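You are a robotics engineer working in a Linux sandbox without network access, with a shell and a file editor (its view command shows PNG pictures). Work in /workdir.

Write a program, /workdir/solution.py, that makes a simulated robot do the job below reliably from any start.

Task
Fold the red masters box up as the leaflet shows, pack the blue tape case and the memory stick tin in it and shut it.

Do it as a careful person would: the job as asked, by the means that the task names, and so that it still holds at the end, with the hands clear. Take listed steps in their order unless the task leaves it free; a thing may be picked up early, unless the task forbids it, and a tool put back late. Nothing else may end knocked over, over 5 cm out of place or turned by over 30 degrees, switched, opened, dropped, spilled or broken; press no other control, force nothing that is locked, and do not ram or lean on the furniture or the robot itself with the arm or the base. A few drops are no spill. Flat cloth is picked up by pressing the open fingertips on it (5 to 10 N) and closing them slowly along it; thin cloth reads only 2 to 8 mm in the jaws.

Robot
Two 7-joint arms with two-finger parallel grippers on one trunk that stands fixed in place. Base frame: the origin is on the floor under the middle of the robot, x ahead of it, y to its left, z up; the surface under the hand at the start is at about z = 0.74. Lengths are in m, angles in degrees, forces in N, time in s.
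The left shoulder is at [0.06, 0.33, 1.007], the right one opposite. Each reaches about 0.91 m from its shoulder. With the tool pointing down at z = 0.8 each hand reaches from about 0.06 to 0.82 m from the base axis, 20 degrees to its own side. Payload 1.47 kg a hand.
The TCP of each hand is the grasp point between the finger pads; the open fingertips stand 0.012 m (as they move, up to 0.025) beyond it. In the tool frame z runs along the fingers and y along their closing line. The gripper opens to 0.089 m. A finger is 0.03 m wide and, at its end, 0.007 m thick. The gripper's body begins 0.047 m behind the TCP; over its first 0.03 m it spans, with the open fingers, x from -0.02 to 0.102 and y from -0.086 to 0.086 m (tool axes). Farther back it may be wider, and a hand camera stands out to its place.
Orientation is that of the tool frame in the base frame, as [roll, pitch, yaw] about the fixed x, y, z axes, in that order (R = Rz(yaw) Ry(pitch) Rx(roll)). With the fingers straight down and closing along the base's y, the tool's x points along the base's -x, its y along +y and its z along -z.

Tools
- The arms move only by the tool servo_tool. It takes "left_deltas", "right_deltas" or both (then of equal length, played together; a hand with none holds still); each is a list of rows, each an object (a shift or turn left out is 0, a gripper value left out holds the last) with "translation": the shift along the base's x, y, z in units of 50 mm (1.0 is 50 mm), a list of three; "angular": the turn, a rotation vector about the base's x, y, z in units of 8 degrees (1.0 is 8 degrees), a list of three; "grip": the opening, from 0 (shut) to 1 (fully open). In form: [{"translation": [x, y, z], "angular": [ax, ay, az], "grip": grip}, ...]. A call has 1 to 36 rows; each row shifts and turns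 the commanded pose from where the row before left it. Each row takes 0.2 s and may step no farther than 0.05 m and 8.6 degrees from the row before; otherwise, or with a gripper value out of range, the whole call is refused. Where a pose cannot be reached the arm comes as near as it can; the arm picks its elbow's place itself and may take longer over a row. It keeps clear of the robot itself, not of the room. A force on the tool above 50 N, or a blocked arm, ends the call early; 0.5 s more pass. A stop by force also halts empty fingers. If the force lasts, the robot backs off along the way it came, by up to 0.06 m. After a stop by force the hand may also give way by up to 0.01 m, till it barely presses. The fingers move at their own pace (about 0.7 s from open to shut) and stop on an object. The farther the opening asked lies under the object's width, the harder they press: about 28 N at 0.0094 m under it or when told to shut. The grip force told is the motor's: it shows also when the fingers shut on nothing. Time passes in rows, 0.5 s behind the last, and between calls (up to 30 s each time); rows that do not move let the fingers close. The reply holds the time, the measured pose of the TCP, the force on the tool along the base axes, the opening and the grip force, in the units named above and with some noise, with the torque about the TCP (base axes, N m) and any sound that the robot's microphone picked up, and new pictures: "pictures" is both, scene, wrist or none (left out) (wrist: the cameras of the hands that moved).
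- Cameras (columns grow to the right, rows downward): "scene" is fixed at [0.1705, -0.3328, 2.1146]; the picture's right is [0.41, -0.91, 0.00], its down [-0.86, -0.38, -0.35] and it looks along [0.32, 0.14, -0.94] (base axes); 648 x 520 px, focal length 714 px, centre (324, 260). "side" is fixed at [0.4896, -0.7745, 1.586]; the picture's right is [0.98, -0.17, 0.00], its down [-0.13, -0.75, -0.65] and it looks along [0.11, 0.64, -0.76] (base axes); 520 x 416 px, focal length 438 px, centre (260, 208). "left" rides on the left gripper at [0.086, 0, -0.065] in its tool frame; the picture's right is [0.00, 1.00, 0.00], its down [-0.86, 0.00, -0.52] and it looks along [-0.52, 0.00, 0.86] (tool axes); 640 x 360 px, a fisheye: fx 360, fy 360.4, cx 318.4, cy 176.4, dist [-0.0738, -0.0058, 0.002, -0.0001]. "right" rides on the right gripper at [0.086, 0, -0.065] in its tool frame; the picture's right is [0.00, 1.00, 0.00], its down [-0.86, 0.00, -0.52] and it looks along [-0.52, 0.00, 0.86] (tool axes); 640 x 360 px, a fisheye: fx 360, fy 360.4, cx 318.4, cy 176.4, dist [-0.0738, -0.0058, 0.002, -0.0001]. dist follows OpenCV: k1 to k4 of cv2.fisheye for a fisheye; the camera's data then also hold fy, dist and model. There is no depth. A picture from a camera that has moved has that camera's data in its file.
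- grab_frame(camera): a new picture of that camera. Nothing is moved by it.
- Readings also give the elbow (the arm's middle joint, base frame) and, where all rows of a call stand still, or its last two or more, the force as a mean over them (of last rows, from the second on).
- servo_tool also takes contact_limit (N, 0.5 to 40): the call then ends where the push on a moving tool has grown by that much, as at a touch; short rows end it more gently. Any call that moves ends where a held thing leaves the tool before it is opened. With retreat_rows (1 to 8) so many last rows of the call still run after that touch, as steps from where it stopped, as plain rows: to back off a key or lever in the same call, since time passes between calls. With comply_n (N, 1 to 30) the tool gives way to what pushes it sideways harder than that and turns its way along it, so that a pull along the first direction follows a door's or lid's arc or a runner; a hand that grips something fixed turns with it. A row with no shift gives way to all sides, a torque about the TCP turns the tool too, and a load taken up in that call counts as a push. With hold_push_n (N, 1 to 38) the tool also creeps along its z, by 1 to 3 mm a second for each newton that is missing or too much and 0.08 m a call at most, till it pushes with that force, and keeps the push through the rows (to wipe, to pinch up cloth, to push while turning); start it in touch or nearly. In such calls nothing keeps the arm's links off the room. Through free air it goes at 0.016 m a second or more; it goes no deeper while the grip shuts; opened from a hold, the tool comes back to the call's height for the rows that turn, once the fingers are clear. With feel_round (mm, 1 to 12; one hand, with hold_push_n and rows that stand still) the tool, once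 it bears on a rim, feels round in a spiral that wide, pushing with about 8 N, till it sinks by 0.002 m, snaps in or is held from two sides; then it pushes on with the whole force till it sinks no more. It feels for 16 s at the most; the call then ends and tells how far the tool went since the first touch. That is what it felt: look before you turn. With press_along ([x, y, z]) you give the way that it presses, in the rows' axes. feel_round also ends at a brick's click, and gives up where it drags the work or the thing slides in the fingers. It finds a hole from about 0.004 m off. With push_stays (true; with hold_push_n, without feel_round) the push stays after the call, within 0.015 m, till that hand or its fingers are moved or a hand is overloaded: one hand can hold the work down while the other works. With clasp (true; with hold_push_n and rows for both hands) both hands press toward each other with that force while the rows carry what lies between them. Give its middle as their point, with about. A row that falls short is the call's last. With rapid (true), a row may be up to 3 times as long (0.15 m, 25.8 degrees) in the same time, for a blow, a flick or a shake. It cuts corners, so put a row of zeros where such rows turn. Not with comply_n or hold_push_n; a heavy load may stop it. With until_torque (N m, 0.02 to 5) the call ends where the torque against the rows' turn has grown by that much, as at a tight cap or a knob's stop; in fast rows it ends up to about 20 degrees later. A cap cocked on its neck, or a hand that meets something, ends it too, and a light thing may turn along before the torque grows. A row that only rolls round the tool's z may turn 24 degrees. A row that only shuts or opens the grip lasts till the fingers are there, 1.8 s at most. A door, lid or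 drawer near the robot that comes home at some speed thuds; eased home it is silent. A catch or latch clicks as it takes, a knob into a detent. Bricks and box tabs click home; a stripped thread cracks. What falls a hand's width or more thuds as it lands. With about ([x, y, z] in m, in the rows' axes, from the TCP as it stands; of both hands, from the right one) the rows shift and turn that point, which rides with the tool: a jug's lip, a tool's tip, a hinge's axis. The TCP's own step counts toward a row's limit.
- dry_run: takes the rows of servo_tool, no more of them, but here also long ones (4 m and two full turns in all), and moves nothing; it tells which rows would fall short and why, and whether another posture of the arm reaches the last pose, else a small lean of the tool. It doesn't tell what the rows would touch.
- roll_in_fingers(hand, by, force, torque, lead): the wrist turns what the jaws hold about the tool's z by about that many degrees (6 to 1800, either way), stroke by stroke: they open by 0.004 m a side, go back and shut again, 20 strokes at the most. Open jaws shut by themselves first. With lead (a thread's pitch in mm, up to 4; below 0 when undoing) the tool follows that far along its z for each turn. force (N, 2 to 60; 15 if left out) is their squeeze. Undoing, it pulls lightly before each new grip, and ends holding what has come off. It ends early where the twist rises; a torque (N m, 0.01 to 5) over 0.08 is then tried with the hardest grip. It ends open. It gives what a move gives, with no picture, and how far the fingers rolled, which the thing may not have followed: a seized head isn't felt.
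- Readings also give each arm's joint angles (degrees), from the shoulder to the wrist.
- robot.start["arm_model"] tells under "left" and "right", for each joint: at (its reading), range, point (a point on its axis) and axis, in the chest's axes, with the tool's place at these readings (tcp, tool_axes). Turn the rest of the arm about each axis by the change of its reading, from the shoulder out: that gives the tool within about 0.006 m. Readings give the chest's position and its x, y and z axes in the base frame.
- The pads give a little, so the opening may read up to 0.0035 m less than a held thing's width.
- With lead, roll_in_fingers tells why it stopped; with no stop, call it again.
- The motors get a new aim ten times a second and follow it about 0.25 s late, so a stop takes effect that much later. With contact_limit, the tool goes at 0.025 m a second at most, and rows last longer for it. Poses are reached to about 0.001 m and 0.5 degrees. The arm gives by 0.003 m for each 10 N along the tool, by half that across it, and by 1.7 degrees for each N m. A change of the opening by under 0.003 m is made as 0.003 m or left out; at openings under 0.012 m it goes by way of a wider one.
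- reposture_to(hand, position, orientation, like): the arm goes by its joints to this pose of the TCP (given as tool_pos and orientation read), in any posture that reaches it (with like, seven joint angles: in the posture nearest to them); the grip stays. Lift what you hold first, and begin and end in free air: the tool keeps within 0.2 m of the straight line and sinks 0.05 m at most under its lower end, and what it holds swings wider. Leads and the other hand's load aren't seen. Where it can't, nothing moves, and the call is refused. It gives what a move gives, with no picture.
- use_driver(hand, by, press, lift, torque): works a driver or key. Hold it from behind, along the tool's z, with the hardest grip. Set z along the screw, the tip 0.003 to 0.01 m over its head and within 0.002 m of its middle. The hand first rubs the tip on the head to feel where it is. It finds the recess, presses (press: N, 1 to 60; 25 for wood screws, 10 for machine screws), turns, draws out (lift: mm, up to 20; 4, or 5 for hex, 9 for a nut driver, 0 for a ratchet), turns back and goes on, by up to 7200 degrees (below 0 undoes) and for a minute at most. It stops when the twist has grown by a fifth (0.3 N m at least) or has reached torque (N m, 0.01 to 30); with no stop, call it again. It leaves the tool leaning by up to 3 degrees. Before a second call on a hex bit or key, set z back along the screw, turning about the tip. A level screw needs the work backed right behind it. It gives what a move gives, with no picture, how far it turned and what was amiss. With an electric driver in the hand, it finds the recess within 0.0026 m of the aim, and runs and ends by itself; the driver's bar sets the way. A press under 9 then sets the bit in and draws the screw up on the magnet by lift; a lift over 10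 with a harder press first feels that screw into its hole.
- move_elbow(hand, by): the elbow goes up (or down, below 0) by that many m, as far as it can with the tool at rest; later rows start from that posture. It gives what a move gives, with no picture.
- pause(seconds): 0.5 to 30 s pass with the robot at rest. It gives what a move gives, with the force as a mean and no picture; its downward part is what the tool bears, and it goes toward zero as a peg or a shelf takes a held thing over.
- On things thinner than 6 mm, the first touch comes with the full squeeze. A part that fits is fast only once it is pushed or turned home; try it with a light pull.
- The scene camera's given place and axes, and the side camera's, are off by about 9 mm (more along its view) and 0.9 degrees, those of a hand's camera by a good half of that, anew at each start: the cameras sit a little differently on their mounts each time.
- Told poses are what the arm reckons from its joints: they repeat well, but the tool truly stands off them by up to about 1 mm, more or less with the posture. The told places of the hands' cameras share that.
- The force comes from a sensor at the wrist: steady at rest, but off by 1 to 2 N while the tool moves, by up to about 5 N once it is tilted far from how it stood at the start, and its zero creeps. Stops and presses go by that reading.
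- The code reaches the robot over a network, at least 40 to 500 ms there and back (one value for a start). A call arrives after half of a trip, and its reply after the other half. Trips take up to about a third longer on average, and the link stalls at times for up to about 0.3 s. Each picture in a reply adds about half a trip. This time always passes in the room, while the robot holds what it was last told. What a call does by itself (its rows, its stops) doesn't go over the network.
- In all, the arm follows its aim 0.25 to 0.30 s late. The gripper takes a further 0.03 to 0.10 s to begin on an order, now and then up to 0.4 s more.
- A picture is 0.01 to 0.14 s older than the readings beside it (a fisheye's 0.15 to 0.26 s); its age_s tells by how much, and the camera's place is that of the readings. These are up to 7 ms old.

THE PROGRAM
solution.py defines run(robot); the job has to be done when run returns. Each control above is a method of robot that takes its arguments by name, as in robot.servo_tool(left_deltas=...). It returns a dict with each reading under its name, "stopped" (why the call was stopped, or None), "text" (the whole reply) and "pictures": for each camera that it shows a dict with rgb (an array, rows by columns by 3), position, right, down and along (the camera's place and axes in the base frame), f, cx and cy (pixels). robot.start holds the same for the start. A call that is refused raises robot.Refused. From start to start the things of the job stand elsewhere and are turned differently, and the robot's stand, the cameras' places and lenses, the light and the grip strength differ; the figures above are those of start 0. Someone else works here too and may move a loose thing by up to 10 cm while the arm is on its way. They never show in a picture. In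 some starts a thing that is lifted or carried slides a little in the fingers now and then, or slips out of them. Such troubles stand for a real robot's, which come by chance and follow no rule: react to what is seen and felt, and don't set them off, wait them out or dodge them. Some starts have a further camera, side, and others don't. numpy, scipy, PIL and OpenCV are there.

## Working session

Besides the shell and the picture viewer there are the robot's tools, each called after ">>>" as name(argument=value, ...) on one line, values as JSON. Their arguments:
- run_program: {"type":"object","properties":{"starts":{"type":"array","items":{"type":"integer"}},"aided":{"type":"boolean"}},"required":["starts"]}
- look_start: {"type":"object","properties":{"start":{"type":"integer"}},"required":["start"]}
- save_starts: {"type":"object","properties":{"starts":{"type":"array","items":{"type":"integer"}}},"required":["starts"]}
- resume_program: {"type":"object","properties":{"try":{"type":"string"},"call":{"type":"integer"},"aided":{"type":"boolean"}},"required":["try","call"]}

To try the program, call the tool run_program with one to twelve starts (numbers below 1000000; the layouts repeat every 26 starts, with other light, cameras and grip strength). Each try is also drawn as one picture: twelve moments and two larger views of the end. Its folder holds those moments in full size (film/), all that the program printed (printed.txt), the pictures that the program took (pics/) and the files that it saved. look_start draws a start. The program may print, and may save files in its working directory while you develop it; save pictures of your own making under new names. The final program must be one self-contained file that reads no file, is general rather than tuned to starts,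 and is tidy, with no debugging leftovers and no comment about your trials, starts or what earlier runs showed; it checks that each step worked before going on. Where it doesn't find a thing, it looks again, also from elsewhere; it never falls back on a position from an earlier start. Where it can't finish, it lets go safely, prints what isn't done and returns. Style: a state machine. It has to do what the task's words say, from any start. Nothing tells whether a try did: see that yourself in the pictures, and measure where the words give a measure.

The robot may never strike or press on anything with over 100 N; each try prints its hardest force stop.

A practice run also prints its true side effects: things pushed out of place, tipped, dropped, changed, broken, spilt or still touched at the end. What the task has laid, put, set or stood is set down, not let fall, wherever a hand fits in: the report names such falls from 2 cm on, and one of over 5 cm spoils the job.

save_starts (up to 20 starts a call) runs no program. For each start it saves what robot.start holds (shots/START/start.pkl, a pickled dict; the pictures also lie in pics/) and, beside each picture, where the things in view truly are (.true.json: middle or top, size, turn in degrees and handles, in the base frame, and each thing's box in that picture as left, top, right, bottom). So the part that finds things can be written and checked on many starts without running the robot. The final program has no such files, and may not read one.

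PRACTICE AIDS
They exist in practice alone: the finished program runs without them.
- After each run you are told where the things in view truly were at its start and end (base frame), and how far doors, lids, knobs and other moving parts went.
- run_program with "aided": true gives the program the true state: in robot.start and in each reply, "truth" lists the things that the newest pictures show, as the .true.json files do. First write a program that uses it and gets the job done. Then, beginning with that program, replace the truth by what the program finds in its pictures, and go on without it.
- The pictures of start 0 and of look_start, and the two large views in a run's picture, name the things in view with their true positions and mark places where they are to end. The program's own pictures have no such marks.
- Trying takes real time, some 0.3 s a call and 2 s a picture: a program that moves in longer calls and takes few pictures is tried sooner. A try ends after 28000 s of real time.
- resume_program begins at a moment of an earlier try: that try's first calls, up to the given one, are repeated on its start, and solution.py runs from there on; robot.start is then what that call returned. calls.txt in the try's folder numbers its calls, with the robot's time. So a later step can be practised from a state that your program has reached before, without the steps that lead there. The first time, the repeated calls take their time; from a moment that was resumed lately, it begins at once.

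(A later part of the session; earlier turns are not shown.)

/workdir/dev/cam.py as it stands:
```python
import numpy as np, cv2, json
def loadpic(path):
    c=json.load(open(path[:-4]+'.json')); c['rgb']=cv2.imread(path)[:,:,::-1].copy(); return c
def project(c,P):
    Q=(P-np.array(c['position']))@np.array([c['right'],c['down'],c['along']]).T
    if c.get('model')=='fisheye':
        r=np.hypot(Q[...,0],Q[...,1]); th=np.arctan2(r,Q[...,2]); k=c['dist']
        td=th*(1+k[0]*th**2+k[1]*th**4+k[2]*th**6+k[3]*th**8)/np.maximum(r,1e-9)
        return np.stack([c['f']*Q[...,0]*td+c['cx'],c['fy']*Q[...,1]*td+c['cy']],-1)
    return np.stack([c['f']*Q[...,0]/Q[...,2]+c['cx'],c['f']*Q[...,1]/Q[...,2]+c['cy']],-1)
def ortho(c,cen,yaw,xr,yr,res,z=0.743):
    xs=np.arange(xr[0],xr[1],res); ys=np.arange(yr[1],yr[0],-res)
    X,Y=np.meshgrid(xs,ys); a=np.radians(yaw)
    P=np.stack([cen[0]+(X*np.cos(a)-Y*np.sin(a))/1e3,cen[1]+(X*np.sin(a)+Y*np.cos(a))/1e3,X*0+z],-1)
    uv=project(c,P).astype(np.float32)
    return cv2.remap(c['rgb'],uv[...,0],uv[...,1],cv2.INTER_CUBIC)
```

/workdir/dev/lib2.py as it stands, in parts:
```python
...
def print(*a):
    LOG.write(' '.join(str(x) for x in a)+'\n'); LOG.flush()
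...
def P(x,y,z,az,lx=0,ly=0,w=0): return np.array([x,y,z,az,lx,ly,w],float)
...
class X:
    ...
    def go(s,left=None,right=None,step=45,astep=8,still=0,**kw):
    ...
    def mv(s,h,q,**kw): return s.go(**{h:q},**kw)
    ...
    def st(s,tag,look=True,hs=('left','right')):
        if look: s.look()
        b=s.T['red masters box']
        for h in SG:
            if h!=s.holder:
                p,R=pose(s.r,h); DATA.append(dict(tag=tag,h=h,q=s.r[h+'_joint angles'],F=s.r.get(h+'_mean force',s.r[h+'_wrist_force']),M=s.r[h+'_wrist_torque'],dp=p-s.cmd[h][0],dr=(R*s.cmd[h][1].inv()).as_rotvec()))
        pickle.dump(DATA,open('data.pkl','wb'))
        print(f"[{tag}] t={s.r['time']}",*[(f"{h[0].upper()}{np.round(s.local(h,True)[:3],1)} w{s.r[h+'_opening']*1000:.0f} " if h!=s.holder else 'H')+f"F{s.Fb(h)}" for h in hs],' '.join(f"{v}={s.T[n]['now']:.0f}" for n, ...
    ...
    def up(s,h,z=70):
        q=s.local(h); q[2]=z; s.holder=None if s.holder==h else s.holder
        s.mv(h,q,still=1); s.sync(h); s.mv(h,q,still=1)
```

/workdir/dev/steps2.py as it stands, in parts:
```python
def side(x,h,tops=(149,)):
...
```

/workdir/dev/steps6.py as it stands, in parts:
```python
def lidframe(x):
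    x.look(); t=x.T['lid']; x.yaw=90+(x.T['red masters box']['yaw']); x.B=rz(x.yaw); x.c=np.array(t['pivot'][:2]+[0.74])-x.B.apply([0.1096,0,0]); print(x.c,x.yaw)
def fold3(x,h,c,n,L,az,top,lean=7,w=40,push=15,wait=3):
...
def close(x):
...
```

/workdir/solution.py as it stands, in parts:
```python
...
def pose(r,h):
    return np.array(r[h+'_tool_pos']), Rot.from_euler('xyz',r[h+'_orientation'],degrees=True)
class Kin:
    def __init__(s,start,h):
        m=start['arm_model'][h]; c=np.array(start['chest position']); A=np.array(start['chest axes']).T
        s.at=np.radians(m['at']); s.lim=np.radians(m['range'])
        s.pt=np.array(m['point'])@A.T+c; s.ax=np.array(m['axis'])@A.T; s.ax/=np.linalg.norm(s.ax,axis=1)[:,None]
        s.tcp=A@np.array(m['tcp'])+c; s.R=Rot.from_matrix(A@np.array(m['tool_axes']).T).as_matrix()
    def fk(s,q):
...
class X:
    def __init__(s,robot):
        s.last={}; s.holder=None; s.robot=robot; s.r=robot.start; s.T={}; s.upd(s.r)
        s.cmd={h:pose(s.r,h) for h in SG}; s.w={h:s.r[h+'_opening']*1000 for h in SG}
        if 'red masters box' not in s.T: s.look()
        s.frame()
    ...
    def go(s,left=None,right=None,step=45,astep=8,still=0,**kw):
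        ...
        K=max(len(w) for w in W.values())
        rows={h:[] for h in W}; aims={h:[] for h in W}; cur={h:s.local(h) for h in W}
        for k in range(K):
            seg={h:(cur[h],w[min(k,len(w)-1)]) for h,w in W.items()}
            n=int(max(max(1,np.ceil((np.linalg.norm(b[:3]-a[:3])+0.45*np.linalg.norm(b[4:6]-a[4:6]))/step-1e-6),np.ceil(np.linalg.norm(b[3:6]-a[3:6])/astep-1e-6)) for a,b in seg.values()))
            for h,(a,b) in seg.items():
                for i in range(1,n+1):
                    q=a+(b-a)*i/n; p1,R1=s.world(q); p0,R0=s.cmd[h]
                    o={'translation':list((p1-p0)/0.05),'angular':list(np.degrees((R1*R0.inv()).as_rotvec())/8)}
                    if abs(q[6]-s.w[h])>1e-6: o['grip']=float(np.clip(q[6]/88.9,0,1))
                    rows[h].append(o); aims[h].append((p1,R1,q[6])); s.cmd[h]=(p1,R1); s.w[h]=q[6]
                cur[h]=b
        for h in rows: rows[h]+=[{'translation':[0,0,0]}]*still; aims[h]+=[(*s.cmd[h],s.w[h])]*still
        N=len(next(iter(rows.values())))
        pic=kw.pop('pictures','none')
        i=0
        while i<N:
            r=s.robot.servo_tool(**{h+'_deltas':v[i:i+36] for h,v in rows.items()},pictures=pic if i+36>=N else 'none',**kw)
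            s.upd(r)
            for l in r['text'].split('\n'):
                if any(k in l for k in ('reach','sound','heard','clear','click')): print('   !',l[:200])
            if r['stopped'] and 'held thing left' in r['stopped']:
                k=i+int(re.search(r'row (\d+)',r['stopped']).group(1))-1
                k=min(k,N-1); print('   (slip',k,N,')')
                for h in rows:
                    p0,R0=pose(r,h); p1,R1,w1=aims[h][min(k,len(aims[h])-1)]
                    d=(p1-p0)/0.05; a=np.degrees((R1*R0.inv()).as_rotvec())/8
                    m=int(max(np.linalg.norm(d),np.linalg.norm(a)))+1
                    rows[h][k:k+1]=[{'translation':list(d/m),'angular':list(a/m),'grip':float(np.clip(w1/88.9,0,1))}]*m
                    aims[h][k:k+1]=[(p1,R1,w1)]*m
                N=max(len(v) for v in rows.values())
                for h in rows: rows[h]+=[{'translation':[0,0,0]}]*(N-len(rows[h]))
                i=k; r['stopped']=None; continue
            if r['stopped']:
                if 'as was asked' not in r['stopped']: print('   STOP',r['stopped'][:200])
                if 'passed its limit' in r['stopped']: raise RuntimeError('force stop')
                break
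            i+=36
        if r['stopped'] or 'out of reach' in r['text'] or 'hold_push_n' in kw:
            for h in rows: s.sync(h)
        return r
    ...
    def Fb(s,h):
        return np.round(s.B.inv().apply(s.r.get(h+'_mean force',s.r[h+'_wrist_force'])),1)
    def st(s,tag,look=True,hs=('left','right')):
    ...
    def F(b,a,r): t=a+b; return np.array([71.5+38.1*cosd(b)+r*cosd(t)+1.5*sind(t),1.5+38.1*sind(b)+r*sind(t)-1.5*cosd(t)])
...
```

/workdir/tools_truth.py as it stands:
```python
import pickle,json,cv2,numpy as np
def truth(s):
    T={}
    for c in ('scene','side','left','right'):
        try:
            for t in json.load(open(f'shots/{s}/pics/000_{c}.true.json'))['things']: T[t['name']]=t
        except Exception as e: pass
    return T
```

>>> resume_program(try="046_start25", call=318, aided=true)

```text
start 25: the program crashed; ended at 542 s after 140 calls; force stops 1, the hardest at 50 N; side effects: mb box roll is still touched; mb box lid is still touched; picture: runs/052_start25/film.png
truly, at the start (base frame, m): red masters box middle [0.56, -0.007, 0.741], turned -96.0 degrees; blue tape case middle [0.416, 0.279, 0.748], turned -84.0 degrees; red masters box inside top [0.562, -0.007, 0.743], turned -96.0 degrees; memory stick tin middle [0.495, -0.238, 0.748], turned -86.0 degrees; red masters box right front ear middle [0.458, -0.108, 0.741], turned to 0.0 degrees (shut 90.0, open 0.0); red masters box right side middle [0.549, -0.117, 0.741], turned to 0.0 degrees (shut 90.0, open 0.0); red masters box right back ear middle [0.639, -0.126, 0.741], turned to 0.0 degrees (shut 90.0, open 0.0); red masters box left front ear middle [0.479, 0.112, 0.741], turned to 0.0 degrees (shut 90.0, open 0.0); red masters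 box front wall middle [0.469, 0.002, 0.741], turned to -0.0 degrees (shut 90.0, open 0.0); red masters box wall top middle [0.447, 0.004, 0.741], turned to 0.0 degrees (shut 90.0, open 0.0); red masters box inner wall middle [0.425, 0.006, 0.741], turned to 0.0 degrees (shut 90.0, open 0.0); red masters box left side middle [0.571, 0.103, 0.741], turned to 0.0 degrees (shut 90.0, open 0.0); red masters box back wall middle [0.65, -0.016, 0.741], turned to 0.0 degrees (shut 90.0, open 0.0); red masters box right lid wing middle [0.728, -0.125, 0.741], turned to 0.0 degrees (shut 90.0, open 0.0); red masters box left back ear middle [0.66, 0.094, 0.741], turned to 0.0 degrees (shut 90.0, open 0.0); box leaflet middle [0.776, -0.38, 0.873], turned -74.0 degrees
truly, at the end (base frame, m): red masters box middle [0.533, -0.027, 0.742], turned 0.0 degrees; blue tape case middle [0.48, 0.413, 0.748], turned -85.0 degrees; memory stick tin middle [0.495, -0.238, 0.748], turned -86.0 degrees; red masters box wall top middle [0.533, -0.095, 0.78], turned to 75.4 degrees (shut 90.0, open 0.0); red masters box lid flap middle [0.533, -0.086, 0.826], turned to 75.6 degrees (shut 90.0, open 0.0); red masters box lid middle [0.533, -0.016, 0.809], turned to 62.3 degrees (shut 90.0, open 0.0); red masters box front wall middle [0.533, -0.099, 0.761], turned to 89.5 degrees (shut 90.0, open 0.0); red masters box inner wall middle [0.533, -0.092, 0.763], turned to 103.2 degrees (shut 90.0, open 0.0); red masters box left lid wing middle [0.434, -0.021, 0.804], turned to 27.2 degrees (shut 90.0, open 0.0); red masters box right lid wing middle [0.633, -0.022, 0.804], turned to 24.8 degrees (shut 90.0, open 0.0); red masters box back wall middle [0.534, 0.044, 0.761], turned to 91.9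 degrees (shut 90.0, open 0.0); red masters box left side middle [0.441, -0.026, 0.761], turned to 88.1 degrees (shut 90.0, open 0.0); red masters box left back ear middle [0.461, 0.033, 0.761], turned to 114.0 degrees (shut 90.0, open 0.0); red masters box right side middle [0.625, -0.027, 0.761], turned to 87.8 degrees (shut 90.0, open 0.0); red masters box right back ear middle [0.606, 0.032, 0.761], turned to 114.1 degrees (shut 90.0, open 0.0); box leaflet middle [0.776, -0.38, 0.873], turned -74.0 degrees
truly, parts that move: red masters box right front ear turns from 90 (shut) to 0 (open) degrees: 0 at the start, 0 to 0 on the way, 0 at the end; red masters box right side turns from 90 (shut) to 0 (open) degrees: 0 at the start, 0 to 89.7 on the way, 87.8 at the end; red masters box right back ear turns from 90 (shut) to 0 (open) degrees: 0 at the start, 0 to 133.8 on the way, 114.1 at the end; red masters box left front ear turns from 90 (shut) to 0 (open) degrees: 0 at the start, 0 to 0 on the way, 0 at the end; red masters box front wall turns from 90 (shut) to 0 (open) degrees: -0 at the start, -0 to 90.7 on the way, 89.5 at the end; red masters box wall top turns from 90 (shut) to 0 (open) degrees: 0 at the start, 0 to 83 on the way, 75.4 at the end; red masters box inner wall turns from 90 (shut) to 0 (open) degrees: 0 at the start, 0 to 103.2 on the way, 103.2 at the end; red masters box left side turns from 90 (shut) to 0 (open) degrees: 0 at the start, 0 to 89.6 on the way, 88.1 at the end
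Traceback (most recent call last):
  File "solution.py", line 208, in run
    close(x)
    ~~~~~^^^
  File "solution.py", line 190, in close
    x.mv('left',T(F(90,a,110)),step=6,still=1); x.st(f'lid {a}',hs=('left',))
    ~~~~^^^^^^^^^^^^^^^^^^^^^^^^^^^^^^^^^^^^^^
  File "solution.py", line 120, in mv
    def mv(s,h,q,**kw): return s.go(**{h:q},**kw)
                               ~~~~^^^^^^^^^^^^^^
  File "solution.py", line 114, in go
    if 'passed its limit' in r['stopped']: raise RuntimeError('force stop')
                                           ^^^^^^^^^^^^^^^^^^^^^^^^^^^^^^^^
RuntimeError: force stop
```

```bash
cd /workdir && ./L 170 | sed 's/HF\[[^]]*\]//; s/\[[^]]*\] [01].0 22//; s/ t=[0-9.]*//'
```

```text
/workdir/runs/052_start25
[ 0.52 -0.02  0.74] 91.0
[lift 34] L[198.7  82.1  21. ] w42 F[ 3.7 13.9  3.6]  LS=90 RS=90 LB=82 RB=82 FW=89 WT=83 BW=22 LW=38 
[lift 45] L[198.4  78.8  24.6] w42 F[ 4.5 13.   5.6]  LW=48 
[lift 56] L[198.3  74.4  28.6] w42 F[ 4.4 10.1  6.2]  LW=59 
[behind] L[195.5 128.4   3.7] w0 F[-0.3  0.   0.2]  LW=28 
[s2] L[195.6 105.1  15.8] w0 F[0.5 5.8 2.4]  LW=71 
[top -0.8] L[195.9  69.8  24.3] w0 F[-0.2  3.9  0.6]  LW=127 
[done] L[195.7 120.5  70.2] w0 F[ 0.2 -0.1  0. ]  LW=72 
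[ 0.53 -0.02  0.74] 90.0
[lift 34] L[195.4 -87.8  20.7] w42 F[ -0.8 -11.9   1.9]  IW=96 RW=37 
[lift 45] L[195.3 -84.1  24.7] w42 F[ -0.5 -11.    3.7]  RW=48 
[lift 56] L[195.2 -80.5  27.8] w42 F[-0.3 -9.3  4.8]  RW=57 
[behind] L[ 195.7 -129.7    4. ] w0 F[ 0.  -0.1  0.5]  RW=27 
[s2] L[ 195.1 -108.    19.6] w0 F[-0.3 -5.6  2.7]  RW=76 
[top 1.1] L[195.9 -71.3  26.2] w0 F[ 0.3 -3.   1.3]  RW=126 
[top 1.0] L[195.9 -71.2  26.1] w0 F[ 0.8 -2.2  3.1]   
[top 0.2] L[195.6 -70.7  25.3] w0 F[ 0.8 -1.4  4.1]  RW=129 
[done] L[ 194.9 -122.7   70. ] w0 F[0. 0. 0.]  RW=72 
[ 0.53 -0.02  0.74] 91.0
[lift 34] L[243.3  -1.3  21.9] w42 F[13.2  0.9  3.9]  FL=39 
[lift 45] L[239.8  -1.4  25.7] w42 F[11.3  1.1  5.3]  FL=49 
[lift 56] L[235.   -1.4  29.5] w42 F[8.8 1.4 5.9]  FL=61 
[behind] L[286.8   0.5   2.8] w0 F[-0.1  0.1  0.1]  FL=30 
[s2] L[262.6  -1.2  15.8] w0 F[ 4.2 -2.1 -0.3]  FL=79 
[top -2.1] L[230.8  -0.1  20.5] w0 F[16.4  1.  -0.1]  FL=133 
[done] L[278.   -0.2  69.5] w0 F[-0.  -0.1 -0.2]  FL=77 
[end] L[278.   -0.8  68.8] w0 F[-0.  -0.1 -0.1] R[-100.4    0.7  120.4] w0 F[-0.3 -1.6 -0.1] BW=23 [-1.  1.  1.] 1.0 0
[ -72.7    -1.77   40.1  -179.89  -20.4     0.44    0.  ]
[hold] L[279.4  -1.5  69. ] w0 F[-0.1 -0.2  0.1] R[-72.7  -1.8  40.1] w0 F[-1.4  2.2 13.4]  [-0. -1.  1.] 1.0 0
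[lid 20] L[ 52.8  -0.7 139.2] w0 F[ 1.1 -0.5  0.7] R[-73.4  -2.5  40.2] w0 F[-2.4  2.2 15.6] LB=90 RB=90 BW=91 LID=16 [-0. -2.  3.] 1.0 1
[lid 30] L[ 33.2  -0.6 130.5] w0 F[ 1.1 -0.6  0.7] LID=28 [-0. -2.  3.] 1.0 1
[lid 40] L[ 17.5  -0.9 119.9] w0 F[ 1.1 -0.4  0.6] LID=39 [-0. -2.  3.] 1.0 1
[lid 50] L[  4.2  -1.2 110.7] w0 F[5.6 4.7 8.6] RS=88 LB=94 RB=94 LID=46 LW=70 RW=68 [-0. -3.  4.] 1.0 2
[lid 60] L[ -4.2  -5.2 110.5] w0 F[16.9  9.3 28.4] LS=88 LB=111 RB=111 FW=91 BW=92 LW=65 RW=59 [-3. -7.  6.] 0.0 3
[lid 65] L[ -6.1  -8.3 105.3] w0 F[22.   9.6 35. ] LB=134 RB=134 WT=80 IW=99 LID=49 LW=57 RW=50 [ -6. -10.   3.] -2.0 1
   STOP stopped in row 3 (left hand): the force on the tool passed its limit at 50 N (the readings are from after the stop); the commanded pose is now the measured one
```

```bash
cd /workdir; grep -n ' 46[5-7]\.' runs/049_start25/calls.txt
cat > dev/e21.py <<'EOF'
def run(robot):
    x=X(robot); x.holder='right'
    lidframe(x)
    x.mv('left',[P(300,-120,80,0),P(300,0,80,-90)]); lidframe(x)
    fold3(x,'left',(242.5,0),(1,0),31,-90,145)
    x.up('right',90); x.go(right=P(-100,0,120,-90)); x.st('end')
    close(x)
EOF
cat dev/lib2.py dev/steps6.py dev/e21.py > solution.py
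```

```text
410:410 465.8 s servo_tool
411:411 465.9 s grab_frame
412:412 466.2 s grab_frame
```

>>> resume_program(try="049_start25", call=412, aided=true)

```text
start 25: the program ran to its end; ended at 591 s after 115 calls; force stops 0; side effects: none; picture: runs/053_start25/film.png
truly, at the start (base frame, m): red masters box middle [0.56, -0.007, 0.741], turned -96.0 degrees; blue tape case middle [0.416, 0.279, 0.748], turned -84.0 degrees; red masters box inside top [0.562, -0.007, 0.743], turned -96.0 degrees; memory stick tin middle [0.495, -0.238, 0.748], turned -86.0 degrees; red masters box right front ear middle [0.458, -0.108, 0.741], turned to 0.0 degrees (shut 90.0, open 0.0); red masters box right side middle [0.549, -0.117, 0.741], turned to 0.0 degrees (shut 90.0, open 0.0); red masters box right back ear middle [0.639, -0.126, 0.741], turned to 0.0 degrees (shut 90.0, open 0.0); red masters box left front ear middle [0.479, 0.112, 0.741], turned to 0.0 degrees (shut 90.0, open 0.0); red masters box front wall middle [0.469, 0.002, 0.741], turned to -0.0 degrees (shut 90.0, open 0.0); red masters box wall top middle [0.447, 0.004, 0.741], turned to 0.0 degrees (shut 90.0, open 0.0); red masters box inner wall middle [0.425, 0.006, 0.741], turned to 0.0 degrees (shut 90.0, open 0.0); red masters box left side middle [0.571, 0.103, 0.741], turned to 0.0 degrees (shut 90.0, open 0.0); red masters box back wall middle [0.65, -0.016, 0.741], turned to 0.0 degrees (shut 90.0, open 0.0); red masters box right lid wing middle [0.728, -0.125, 0.741], turned to 0.0 degrees (shut 90.0, open 0.0); red masters box left back ear middle [0.66, 0.094, 0.741], turned to 0.0 degrees (shut 90.0, open 0.0); box leaflet middle [0.776, -0.38, 0.873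], turned -74.0 degrees
truly, at the end (base frame, m): red masters box middle [0.528, -0.024, 0.741], turned 0.0 degrees; blue tape case middle [0.48, 0.413, 0.748], turned -85.0 degrees; red masters box inside top [0.528, -0.022, 0.743], turned 0.0 degrees; memory stick tin middle [0.495, -0.238, 0.748], turned -86.0 degrees; red masters box wall top middle [0.528, -0.093, 0.78], turned to 83.1 degrees (shut 90.0, open 0.0); red masters box front wall middle [0.528, -0.096, 0.761], turned to 89.2 degrees (shut 90.0, open 0.0); red masters box inner wall middle [0.528, -0.089, 0.762], turned to 95.7 degrees (shut 90.0, open 0.0); red masters box lid flap middle [0.528, -0.084, 0.758], turned to 83.5 degrees (shut 90.0, open 0.0); red masters box lid middle [0.528, -0.017, 0.776], turned to 95.9 degrees (shut 90.0, open 0.0); red masters box left lid wing middle [0.441, -0.019, 0.762], turned to 90.1 degrees (shut 90.0, open 0.0); red masters box right lid wing middle [0.613, -0.018, 0.762], turned to 95.8 degrees (shut 90.0, open 0.0); red masters box left side middle [0.436, -0.024, 0.761], turned to 89.6 degrees (shut 90.0, open 0.0); red masters box back wall middle [0.527, 0.049, 0.761], turned to 86.9 degrees (shut 90.0, open 0.0); red masters box right side middle [0.619, -0.024, 0.761], turned to 89.6 degrees (shut 90.0, open 0.0); box leaflet middle [0.776, -0.38, 0.873], turned -74.0 degrees
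truly, parts that move: red masters box right front ear turns from 90 (shut) to 0 (open) degrees: 0 at the start, 0 to 0 on the way, 0 at the end; red masters box right side turns from 90 (shut) to 0 (open) degrees: 0 at the start, 0 to 89.7 on the way, 89.6 at the end; red masters box right back ear turns from 90 (shut) to 0 (open) degrees: 0 at the start, 0 to 90.1 on the way, 89.8 at the end; red masters box left front ear turns from 90 (shut) to 0 (open) degrees: 0 at the start, 0 to 0 on the way, 0 at the end; red masters box front wall turns from 90 (shut) to 0 (open) degrees: -0 at the start, -0 to 89.8 on the way, 89.2 at the end; red masters box wall top turns from 90 (shut) to 0 (open) degrees: 0 at the start, 0 to 83.1 on the way, 83.1 at the end; red masters box inner wall turns from 90 (shut) to 0 (open) degrees: 0 at the start, 0 to 95.7 on the way, 95.7 at the end; red masters box left side turns from 90 (shut) to 0 (open) degrees: 0 at the start, 0 to 89.6 on the way, 89.6 at the end
```

```bash
cd /workdir && ./L 170 | sed 's/HF\[[^]]*\]//; s/\[[^]]*\] [01].0 22//; s/ t=[0-9.]*//'
```

```text
/workdir/runs/053_start25
[ 0.53 -0.02  0.74] 90.0
[ 0.53 -0.02  0.74] 90.0
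[lift 34] L[243.4  -1.6  22.1] w42 F[12.1  0.1  3.3]  LS=90 RS=90 LB=82 RB=82 FW=89 WT=83 BW=22 LW=90 RW=96 FL=40 
[lift 45] L[240.1  -1.5  25.6] w42 F[11.   0.6  5. ]  FL=49 
[lift 56] L[235.6  -1.5  29.4] w42 F[9.  1.3 6.3]  FL=61 
[behind] L[286.9   0.1   4. ] w0 F[-0.1 -0.   0.2]  FL=30 
[s2] L[262.4  -1.   16.2] w0 F[ 4.2 -2.4 -0.5]  FL=80 
[top 0.1] L[230.5   0.4  20.6] w0 F[18.8  2.3  2.2]  FL=134 
[done] L[277.2  -0.1  70.7] w0 F[ 0.  -0.1  0.1]  FL=78 
[end] L[277.   -0.5  69.9] w0 F[-0.1 -0.1 -0.1] R[-99.9  -0.5 120. ] w0 F[-0.2 -1.9  0.1] BW=23 [-1. -0.  1.] 0.0 0
[ -72.02   -2.17   40.11 -179.79  -20.5     0.4     0.  ]
[hold] L[278.6  -0.3  70.1] w0 F[-0.2 -0.   0. ] R[-72.   -2.2  40.1] w0 F[-2.1  2.3 13.2]  [ 1. -1.  1.] 1.0 0
[lid 20] L[ 52.1  -0.1 140.8] w0 F[ 1.1 -0.2  0.4] R[-72.4  -2.7  40.1] w0 F[-2.6  1.9 14.9] LB=90 RB=90 BW=91 LID=17 [ 1. -1.  2.] 1.0 1
[lid 30] L[ 32.7  -0.4 131.7] w0 F[ 1.  -0.5  0.4] LID=29 [ 1. -2.  2.] 1.0 1
[lid 40] L[ 16.8  -0.4 121.1] w0 F[ 1.3 -0.6  0.7] LID=39 [ 1. -2.  2.] 1.0 1
[lid 50] L[  3.2   0.1 108.3] w0 F[ 1.  -0.1  0.5] LID=49 [ 1. -2.  2.] 1.0 1
[lid 60] L[-8.2 -0.4 93.1] w0 F[ 0.2 -0.4  1.3] LID=59 [ 1. -2.  1.] 1.0 0
[lid 65] L[-12.9  -0.   84. ] w0 F[ 0.8 -0.3  0.9] LID=64 [ 1. -2.  2.] 1.0 0
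[lid 70] L[-15.2  -0.1  80. ] w0 F[6.3 4.3 9.3] LID=66 [ 1. -2.  1.] 1.0 0
[lid 75] L[-19.   -1.1  68.4] w0 F[1.9 0.2 3.8] LID=73 FL=97 [ 1. -2.  1.] 1.0 0
[lid 78] L[-20.5  -0.5  61.4] w0 F[ 1.  -1.4  2.8] IW=96 LID=78 FL=100 [ 1. -2.  1.] 1.0 0
[lid 81] L[-21.7  -0.2  56.2] w0 F[ 2.  -0.2  3.7] LID=82 [ 1. -2.  1.] 1.0 0
[away] L[-22.1  -0.4  54.9] w0 F[ 0.1 -0.2  0.9] R[-151.     1.8   79.3] w0 F[-0.2 -1.6  0.2] LID=83 FL=94 [ 0. -2.  1.] 0.0 0
[lid 84] L[-22.8  -0.   50.8] w0 F[-0.2  0.3  1.4] BW=88 LID=87 FL=90 [-1. -2.  1.] 0.0 0
[lid 87] L[-23.4  -0.2  46.2] w0 F[ 0.1 -0.1  1. ] LID=90 FL=88 [-2. -2.  1.] 0.0 0
[lid 89] L[-23.8  -0.4  43.4] w0 F[-0.3 -0.   1. ] BW=87 LID=92 FL=87 [-3. -2.  1.] 0.0 0
[lid 90] L[-23.4  -0.3  41.4] w0 F[-0.6 -0.1  0.9] LID=93 [-3. -2.  1.] 0.0 0
[lid 91] L[-23.7  -0.3  40.1] w0 F[-0.5  0.1  1.5] FL=85 [-3. -2.  1.] 0.0 0
[lid 92] L[-23.9  -0.2  38.2] w0 F[-0.4  0.3  2.5] LID=95 FL=84 [-3. -2.  1.] 0.0 0
[lid 93] L[-23.6  -0.4  37. ] w0 F[-0.7  0.3  3.3]  [-3. -2.  1.] 0.0 0
[up5] L[-22.9  -0.   46. ] w0 F[-0.1 -0.1  0.1] R[-150.7    1.9   79.2] w0 F[-0.3 -1.5  0.2]  [-3. -2.  1.] 0.0 0
[up100] L[-23.5  -0.2 141.8] w0 F[ 0.  -0.1 -0.1] R[-150.7    1.9   79.2] w0 F[-0.3 -1.6  0.2]  [-3. -2.  1.] 0.0 0
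[end] L[-23.4  -0.2 141.6] w0 F[-0.1 -0.1 -0.1] R[-150.7    1.9   79.2] w0 F[-0.3 -1.6  0.2]  [-2. -2.  1.] 0.0 0
```

```bash
cd /workdir
cat dev/o2.py; python3 - <<'EOF'
from tools_truth import truth
import numpy as np
for s in range(26):
    t=truth(s); t=t if isinstance(t,dict) else {x['name']:x for x in t}
    def g(n):
        if n not in t: return '---'
        o=t[n]; return f"({o['centre'][0]:.3f},{o['centre'][1]:+.3f},{o.get('yaw',0):+.0f})"
    b=t['red masters box']
    print(s,f"({b['centre'][0]:.3f},{b['centre'][1]:+.3f},{(b['yaw']+270)%360-180:+.0f})",g('blue tape case'),g('memory stick tin'),g('box leaflet'))
EOF
```

```text
import sys,os; sys.path.insert(0,'dev'); sys.path.insert(0,'.')
from cam import *
ims=[]
for s in range(26):
    c=loadpic(f'shots/{s}/pics/000_scene.png')
    im=ortho(c,(0,0),0,(250,1150),(-750,650),4.5,z=0.74)
    for x in (0.36,0.5,0.9): cv2.line(im,(int((x*1000-250)/4.5),0),(int((x*1000-250)/4.5),20),(0,255,255),1)
    cv2.line(im,(0,int(650/4.5)),(12,int(650/4.5)),(0,255,255),1)
    cv2.putText(im,str(s),(150,20),0,.6,(255,255,0),2)
    ims.append(im)
ims+= [ims[0]*0]*2
cv2.imwrite('v/o2.png',np.vstack([np.hstack(ims[i:i+7]) for i in range(0,28,7)])[:,:,::-1])
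0 (0.566,+0.004,+16) (0.537,+0.216,-83) (0.520,-0.261,-95) ---
1 (0.535,-0.055,-2) (0.467,+0.139,-84) (0.502,-0.325,-86) ---
2 (0.554,-0.094,+17) (0.511,+0.087,+180) (0.479,-0.353,-87) ---
3 (0.501,-0.103,-27) (0.468,+0.130,-83) (0.518,-0.340,-97) ---
4 (0.550,-0.074,+15) (0.532,+0.156,-87) (0.567,-0.385,-85) ---
5 (0.489,+0.107,-36) (0.499,+0.343,-83) (0.429,-0.163,-77) ---
6 (0.517,+0.015,+13) (0.441,+0.193,+11) (0.487,-0.265,-93) ---
7 (0.506,-0.022,-23) (0.555,+0.181,-90) (0.545,-0.315,-88) ---
8 (0.547,-0.001,+23) (0.464,+0.195,-87) (0.538,-0.250,-96) ---
9 (0.532,-0.059,-5) (0.522,+0.158,-91) (0.501,-0.302,-87) ---
10 (0.633,-0.098,-156) (0.489,+0.121,-85) (0.541,-0.359,-83) ---
11 (0.513,+0.043,+7) (0.490,+0.216,-89) (0.422,-0.181,+2) ---
12 (0.571,+0.000,+21) (0.472,+0.216,-92) (0.512,-0.231,-163) ---
13 (0.518,+0.163,+20) (0.427,+0.361,-92) (0.498,-0.091,-7) ---
14 (0.565,-0.070,-17) (0.506,+0.198,-97) (0.495,-0.296,-94) (0.769,-0.470,-83)
15 (0.563,+0.002,-22) (0.535,+0.215,-91) (0.478,-0.183,+25) ---
16 (0.577,+0.027,-5) (0.510,+0.281,-85) (0.530,-0.184,-98) ---
17 (0.521,+0.025,+11) (0.449,+0.196,-87) (0.457,-0.346,-84) ---
18 (0.546,+0.042,-5) (0.494,+0.263,-93) (0.523,-0.217,-87) ---
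19 (0.605,-0.052,+36) (0.561,+0.174,-89) (0.565,-0.369,-83) ---
20 (0.585,+0.059,-3) (0.432,+0.218,-84) (0.433,-0.183,+43) ---
21 (0.580,+0.074,+11) (0.492,+0.266,-90) (0.497,-0.181,+18) ---
22 (0.524,+0.113,+11) (0.506,+0.296,-89) (0.523,-0.189,-89) ---
23 (0.501,+0.049,+25) (0.474,+0.283,+141) (0.442,-0.161,-86) ---
24 (0.505,+0.119,+0) (0.460,+0.286,+6) (0.443,-0.157,-97) ---
25 (0.560,-0.007,-6) (0.416,+0.279,-84) (0.495,-0.238,-86) (0.776,-0.380,-74)
```

View /workdir/v/o2.png

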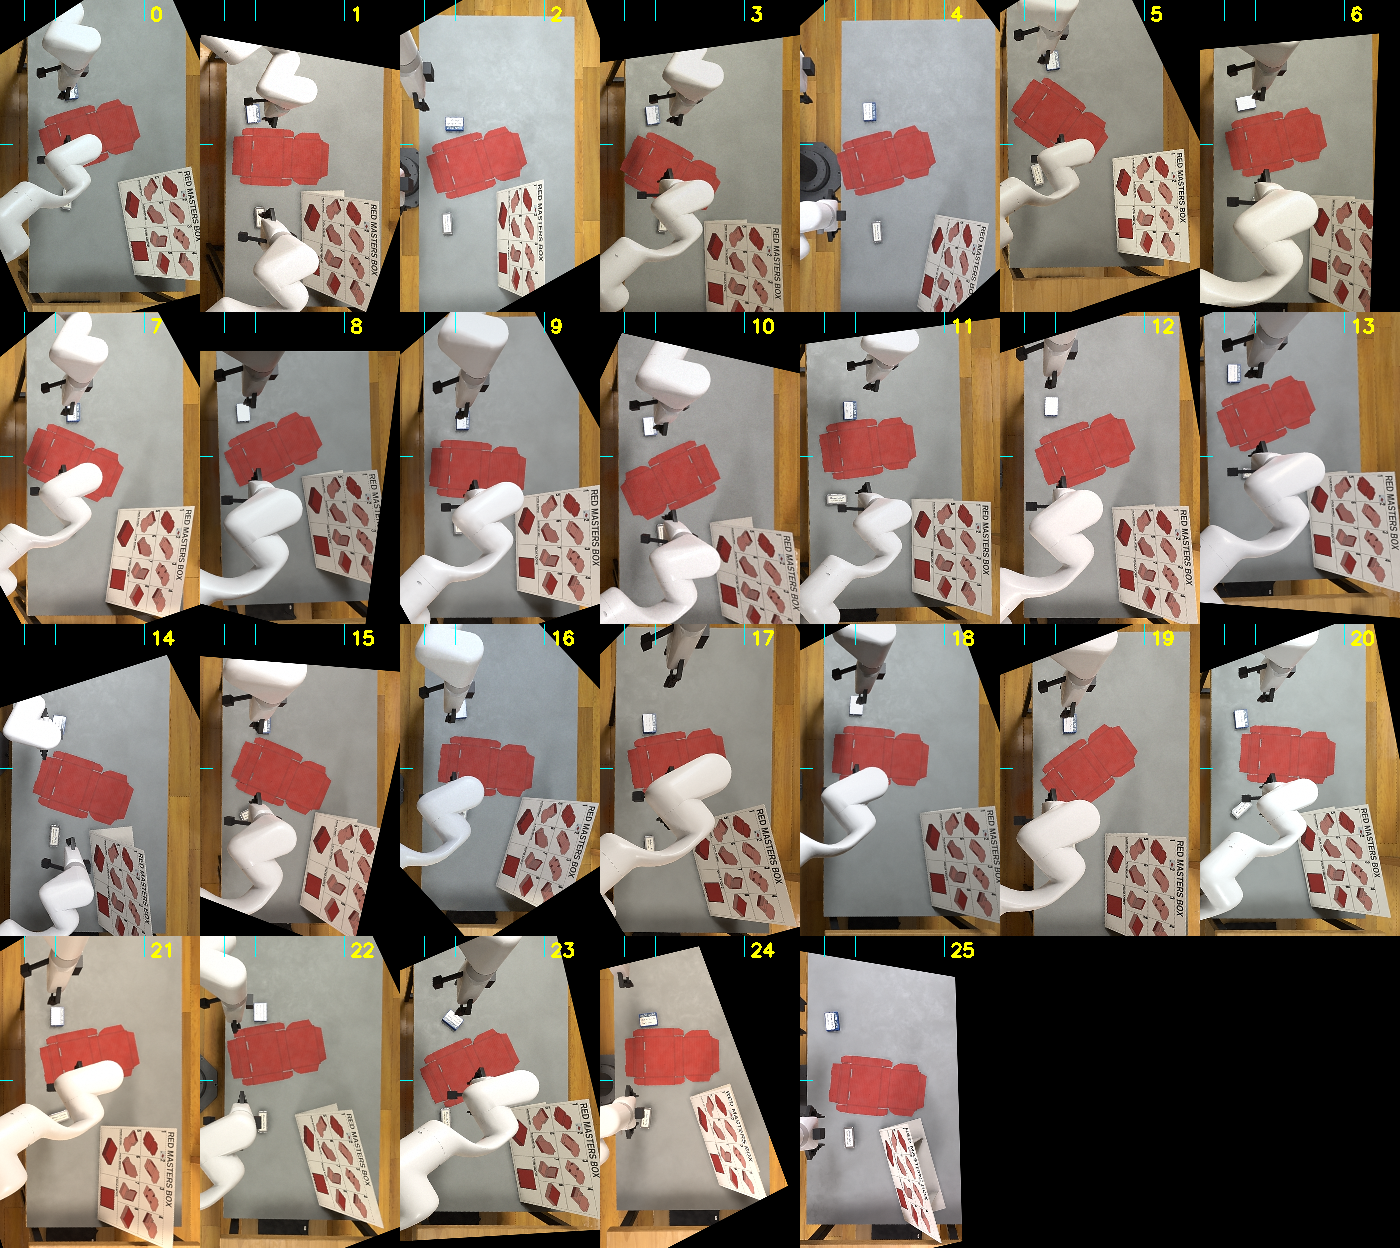

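```bash
cd /workdir
mkdir -p src && cat > src/1_base.py <<'EOF'
"""Fold the masters box, pack the tape case and the tin in it, and shut it.

Lengths are in mm, angles in degrees and forces in N; z = 0 is the table top.
The box frame has its origin in the middle of the box's floor, x toward the lid
and y toward its left side.
"""
import re

import cv2
import numpy as np
from scipy.optimize import least_squares
from scipy.spatial.transform import Rotation

TABLE_HEIGHT = 740.0
FULL_OPENING = 88.9


class StepFailed(Exception):
    """A step did not have its effect; it may be tried again."""


class Slipped(StepFailed):
    """What the hand carried has left the fingers."""


def sin(angle):
    return np.sin(np.radians(angle))


def cos(angle):
    return np.cos(np.radians(angle))


def wrap(angle, middle=0.0):
    return (angle - middle + 180) % 360 - 180 + middle


def turn_z(angle):
    return Rotation.from_euler('z', angle, degrees=True)


def to_mm(position):
    return np.array(position) * 1000 - [0, 0, TABLE_HEIGHT]


def to_metres(point):
    return list((point + [0, 0, TABLE_HEIGHT]) / 1000)


class Frame:
    """A place and a heading on the table."""

    def __init__(self, x=0.0, y=0.0, yaw=0.0):
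        self.x, self.y, self.yaw = x, y, yaw
        self.origin = np.array([x, y, 0.0])
        self.turn = turn_z(yaw)
        self.matrix = self.turn.as_matrix()

    def to_world(self, points):
        return np.asarray(points, float) @ self.matrix.T + self.origin

    def to_local(self, points):
        return (np.asarray(points, float) - self.origin) @ self.matrix

    def distance(self, other):
        return np.hypot(self.x - other.x, self.y - other.y)

    def near(self, other, distance, angle):
        return self.distance(other) < distance and abs(wrap(self.yaw - other.yaw)) < angle


WORLD = Frame()

EOF
cat > src/2_hand.py <<'EOF'

# ---------------------------------------------------------------- hands

def tip(x, y, z, azimuth, lean=(0, 0), width=0):
    """A hand pose: the middle of the fingertips, the way that the camera stands out,
    the lean of the hand's upper end toward x and y, and the opening."""
    return np.array([x, y, z, azimuth, *lean, width], float)


def lean_turn(lean):
    return Rotation.from_rotvec(np.radians([-lean[1], lean[0], 0]))


def corner(point, offset, azimuth, lean=(0, 0), width=0):
    """The pose that brings the spot at a level offset from the fingertips' middle to a point."""
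    middle = np.array(point, float) - lean_turn(lean).apply([*offset, 0])
    return tip(*middle, azimuth, lean, width)


def changed(pose, z=None, width=None):
    pose = pose.copy()
    if z is not None:
        pose[2] = z
    if width is not None:
        pose[6] = width
    return pose


def finger_reach(width):
    """How far the fingertips stand beyond the TCP at this opening."""
    return np.sqrt(55 ** 2 - (width / 2 - 9) ** 2) - 30


class Hand:
    """One arm. Paths are lists of tip poses in a frame."""

    FINGERS_DOWN = Rotation.from_euler('x', 180, degrees=True)
    STILL = {'translation': [0, 0, 0]}

    def __init__(self, robot, name):
        self.robot, self.name = robot, name
        self.side = 1 if name == 'left' else -1
        self.shoulder = np.array([60.0, 330.0 * self.side])
        self.mid_azimuth = -35 * self.side
        self.reading = robot.start
        self.clicks = 0
        self.holding = False
        self.width = self.opening()
        self.aim = self.tool()

    def tool(self):
        return (to_mm(self.reading[self.name + '_tool_pos']),
                Rotation.from_euler('xyz', self.reading[self.name + '_orientation'], degrees=True))

    def opening(self):
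        return self.reading[self.name + '_opening'] * 1000

    def force(self, frame):
        force = self.reading.get(self.name + '_mean force', self.reading[self.name + '_wrist_force'])
        return np.array(force) @ frame.matrix

    def measured(self, frame):
        return self._pose_of(frame, *self.tool(), self.opening())

    def aimed(self, frame):
        return self._pose_of(frame, *self.aim, self.width)

    def _pose_of(self, frame, tcp, turn, width):
        middle = frame.to_local(tcp + turn.apply([0, 0, finger_reach(width)]))
        local = frame.turn.inv() * turn
        up = local.apply([0, 0, -1])
        lean = up[:2] * np.degrees(np.arccos(min(1, up[2]))) / max(1e-9, np.hypot(*up[:2]))
        out = (lean_turn(lean).inv() * local).apply([1, 0, 0])
        azimuth = wrap(np.degrees(np.arctan2(out[1], out[0])), self.mid_azimuth - frame.yaw)
        return tip(*middle, azimuth, lean, width)

    def _tool_at(self, frame, pose):
        turn = frame.turn * lean_turn(pose[4:6]) * turn_z(pose[3]) * self.FINGERS_DOWN
        return frame.to_world(pose[:3]) - turn.apply([0, 0, finger_reach(pose[6])]), turn

    def _servo(self, rows, **options):
        self.reading = self.robot.servo_tool(**{self.name + '_deltas': rows}, **options)
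        self.clicks += sum(line.count('click') for line in self.reading['text'].split('\n') if 'heard' in line)
        return self.reading['stopped']

    def move(self, frame, path, step=45, still=0, carrying=False, **options):
        """Follow the path in rows of at most step mm. Tells whether a touch ended it."""
        poses, last = [], self.aimed(frame)
        for pose in np.atleast_2d(path).copy():
            pose[3] = wrap(pose[3], self.mid_azimuth - frame.yaw)
            change = pose - last
            travel = np.linalg.norm(change[:3]) + 0.45 * np.linalg.norm(change[4:6])
            count = int(np.ceil(max(travel / step, np.linalg.norm(change[3:6]) / 8, 1) - 1e-6))
            poses += [last + change * (i + 1) / count for i in range(count)]
            last = pose
        return self._follow([(*self._tool_at(frame, p), p[6]) for p in poses + [last] * still], carrying, options)

    def _follow(self, targets, carrying, options):
        while targets:
            rows, taken = [], []
            while targets and len(rows) < 36:
                tcp, turn, width = targets.pop(0)
                shift = (tcp - self.aim[0]) / 50
                twist = np.degrees((turn * self.aim[1].inv()).as_rotvec()) / 8
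                count = int(max(np.linalg.norm(shift), np.linalg.norm(twist) / 1.05)) + 1
                if rows and len(rows) + count > 36:
                    targets.insert(0, (tcp, turn, width))
                    break
                row = {'translation': list(shift / count), 'angular': list(twist / count)}
                if abs(width - self.width) > 1e-6:
                    row['grip'] = float(np.clip(width / FULL_OPENING, 0, 1))
                rows += [row] * count
                taken += [(tcp, turn, width)] * count
                self.aim, self.width = (tcp, turn), width
            stopped = self._servo(rows, **options)
            if not stopped and 'out of reach' not in self.reading['text']:
                continue
            self.aim = self.tool()
            if stopped and 'as was asked' in stopped:
                return True
            self.width = self.opening()
            if not stopped or 'held thing left' not in stopped:
                raise StepFailed(f'the {self.name} arm {stopped or "cannot reach"}')
            if carrying:
                raise Slipped(f'the load left the {self.name} hand')
            row = int(re.search(r'row (\d+)', stopped).group(1))
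            targets = taken[min(row, len(taken)) - 1:] + targets
        return False

    def fly(self, frame, path, **options):
        """Move through free air, and count from where the hand then truly stands."""
        self.move(frame, path, still=2, **options)
        self.aim = self.tool()

    def wait(self, seconds):
        self.reading = self.robot.pause(seconds=seconds)

    def press(self, force):
        """Bear down on what lies just under the fingertips, and keep that push up.
        The arm gives outward under it, which a shift toward the shoulder makes up for."""
        inward = self.shoulder - self.aim[0][:2]
        shift = {'translation': [*(inward / np.linalg.norm(inward) * 0.23 * force / 50 / 6), 0]}
        self.holding = True
        stopped = self._servo([self.STILL] * 3 + [shift] * 6 + [self.STILL] * 3,
                              hold_push_n=force, push_stays=True, press_along=[0, 0, -1])
        self.aim = self.tool()
        if stopped:
            raise StepFailed(f'the {self.name} arm {stopped}')

    def rise(self, z=110):
        """Go straight up to this height, if the hand is under it."""
        pose = self.aimed(WORLD)
        for _ in range(2 if self.holding else 1):
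            self.fly(WORLD, changed(pose, z=max(z, pose[2])))
        self.holding = False

    def slide_with(self, frame, stations):
        """Take what the hand pinches, which stands at frame, through these frames."""
        pose, targets = self.aimed(frame), []
        for goal in stations:
            change = np.array([goal.x - frame.x, goal.y - frame.y, goal.yaw - frame.yaw])
            count = int(max(np.hypot(*change[:2]) / 15, abs(change[2]) / 4)) + 1
            for i in range(count):
                between = Frame(*([frame.x, frame.y, frame.yaw] + change * (i + 1) / count))
                targets.append((*self._tool_at(between, pose), self.width))
            frame = goal
        self._follow(targets, True, {})

    def reposture(self, pose):
        """Go to a pose by the joints, with the elbow up and the wrist in the middle of its range."""
        tcp, turn = self._tool_at(WORLD, pose)
        like = self._joints_for(np.array(to_metres(tcp)), turn, [35, 10, 0, 110, 0, 60, self.side * pose[3] + 35])
        self.reading = self.robot.reposture_to(hand=self.name, position=to_metres(tcp), like=like,
                                               orientation=list(turn.as_euler('xyz', degrees=True)))
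        self.aim = self.tool()

    def _joints_for(self, position, turn, seed):
        start = self.robot.start
        model = start['arm_model'][self.name]
        chest, axes = np.array(start['chest position']), np.array(start['chest axes'])
        points, directions = np.array(model['point']) @ axes + chest, np.array(model['axis']) @ axes
        directions /= np.linalg.norm(directions, axis=1)[:, None]

        def error(joints):
            tcp = np.array(model['tcp']) @ axes + chest
            tool = Rotation.from_matrix((np.array(model['tool_axes']) @ axes).T)
            for i in reversed(range(7)):
                joint = Rotation.from_rotvec(directions[i] * np.radians(joints[i] - model['at'][i]))
                tcp, tool = joint.apply(tcp - points[i]) + points[i], joint * tool
            return np.r_[tcp - position, 0.3 * (tool * turn.inv()).as_rotvec(), 1e-4 * (joints - seed)]

        return list(least_squares(error, np.array(seed, float)).x)

EOF
cat > B <<'EOF'
#!/bin/bash
# build solution.py from src/, plus optional debug files
cd /workdir; cat src/*.py "$@" > solution.py; python3 -m pyflakes solution.py 2>/dev/null | head; python3 -c "import ast;ast.parse(open('solution.py').read())"
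EOF
chmod +x B
cat > dev/x1.py <<'EOF'
import pickle
def run(robot):
    L,R=Hand(robot,'left'),Hand(robot,'right'); out={}
    for h in (L,R): h.reposture(tip(300,450*h.side,220,90*h.side)); h.fly(WORLD,tip(300,450*h.side,220,90*h.side))
    r=robot.grab_frame(camera='scene'); out['scene']=r['pictures']['scene']
    T={t['name']:t for t in r['truth']}; out['truth']=T
    b=T['red masters box']; F=Frame(b['centre'][0]*1000,b['centre'][1]*1000,wrap(b['yaw']+90))
    c=F.to_world([60,0,0]); yaw=wrap(2*F.yaw)/2; V=Frame(c[0],c[1],yaw)
    def shot(h,k): out[k]=robot.grab_frame(camera=h.name)['pictures'][h.name]
    L.fly(V,tip(-60,100,190,90)); shot(L,'L0')
    L.fly(V,tip(-40,60,110,60)); shot(L,'L1')
    L.fly(V,tip(-100,-20,170,-170)); shot(L,'L2')
    for h,n in ((L,'blue tape case'),(R,'memory stick tin')):
        p=np.array(T[n]['centre'])*1000
        h.fly(WORLD,tip(p[0],p[1],120,90*h.side,width=85)); shot(h,n)
        h.fly(WORLD,tip(p[0],p[1]+20*h.side,60,90*h.side,width=85)); shot(h,n+'2')
        if h is L: h.fly(WORLD,tip(300,450,220,90))
    R.fly(WORLD,tip(p[0],p[1],190,-90)); R.fly(V,tip(-100,-60,190,-110)); shot(R,'R0')
    R.fly(V,tip(-100,20,130,170)); shot(R,'R1')
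    pickle.dump(out,open('survey.pkl','wb'))
EOF
./B dev/x1.py; python3 - <<'EOF'
from tools_truth import truth
for s in (0,3,10,19):
    t=truth(s); t=t if isinstance(t,dict) else {x['name']:x for x in t}
    print({k[-12:]:v.get('size') for k,v in t.items() if k in ('red masters box','blue tape case','memory stick tin','box leaflet')})
EOF
```

```text
{' masters box': [0.183, 0.143, 0.003], 'ue tape case': [0.08, 0.057, 0.016], 'ry stick tin': [0.094, 0.044, 0.017]}
{' masters box': [0.183, 0.143, 0.003], 'ue tape case': [0.08, 0.057, 0.016], 'ry stick tin': [0.094, 0.044, 0.017]}
{' masters box': [0.183, 0.143, 0.003], 'ue tape case': [0.08, 0.057, 0.016], 'ry stick tin': [0.094, 0.044, 0.017]}
{' masters box': [0.183, 0.143, 0.003], 'ue tape case': [0.08, 0.057, 0.016], 'ry stick tin': [0.094, 0.044, 0.017]}
```

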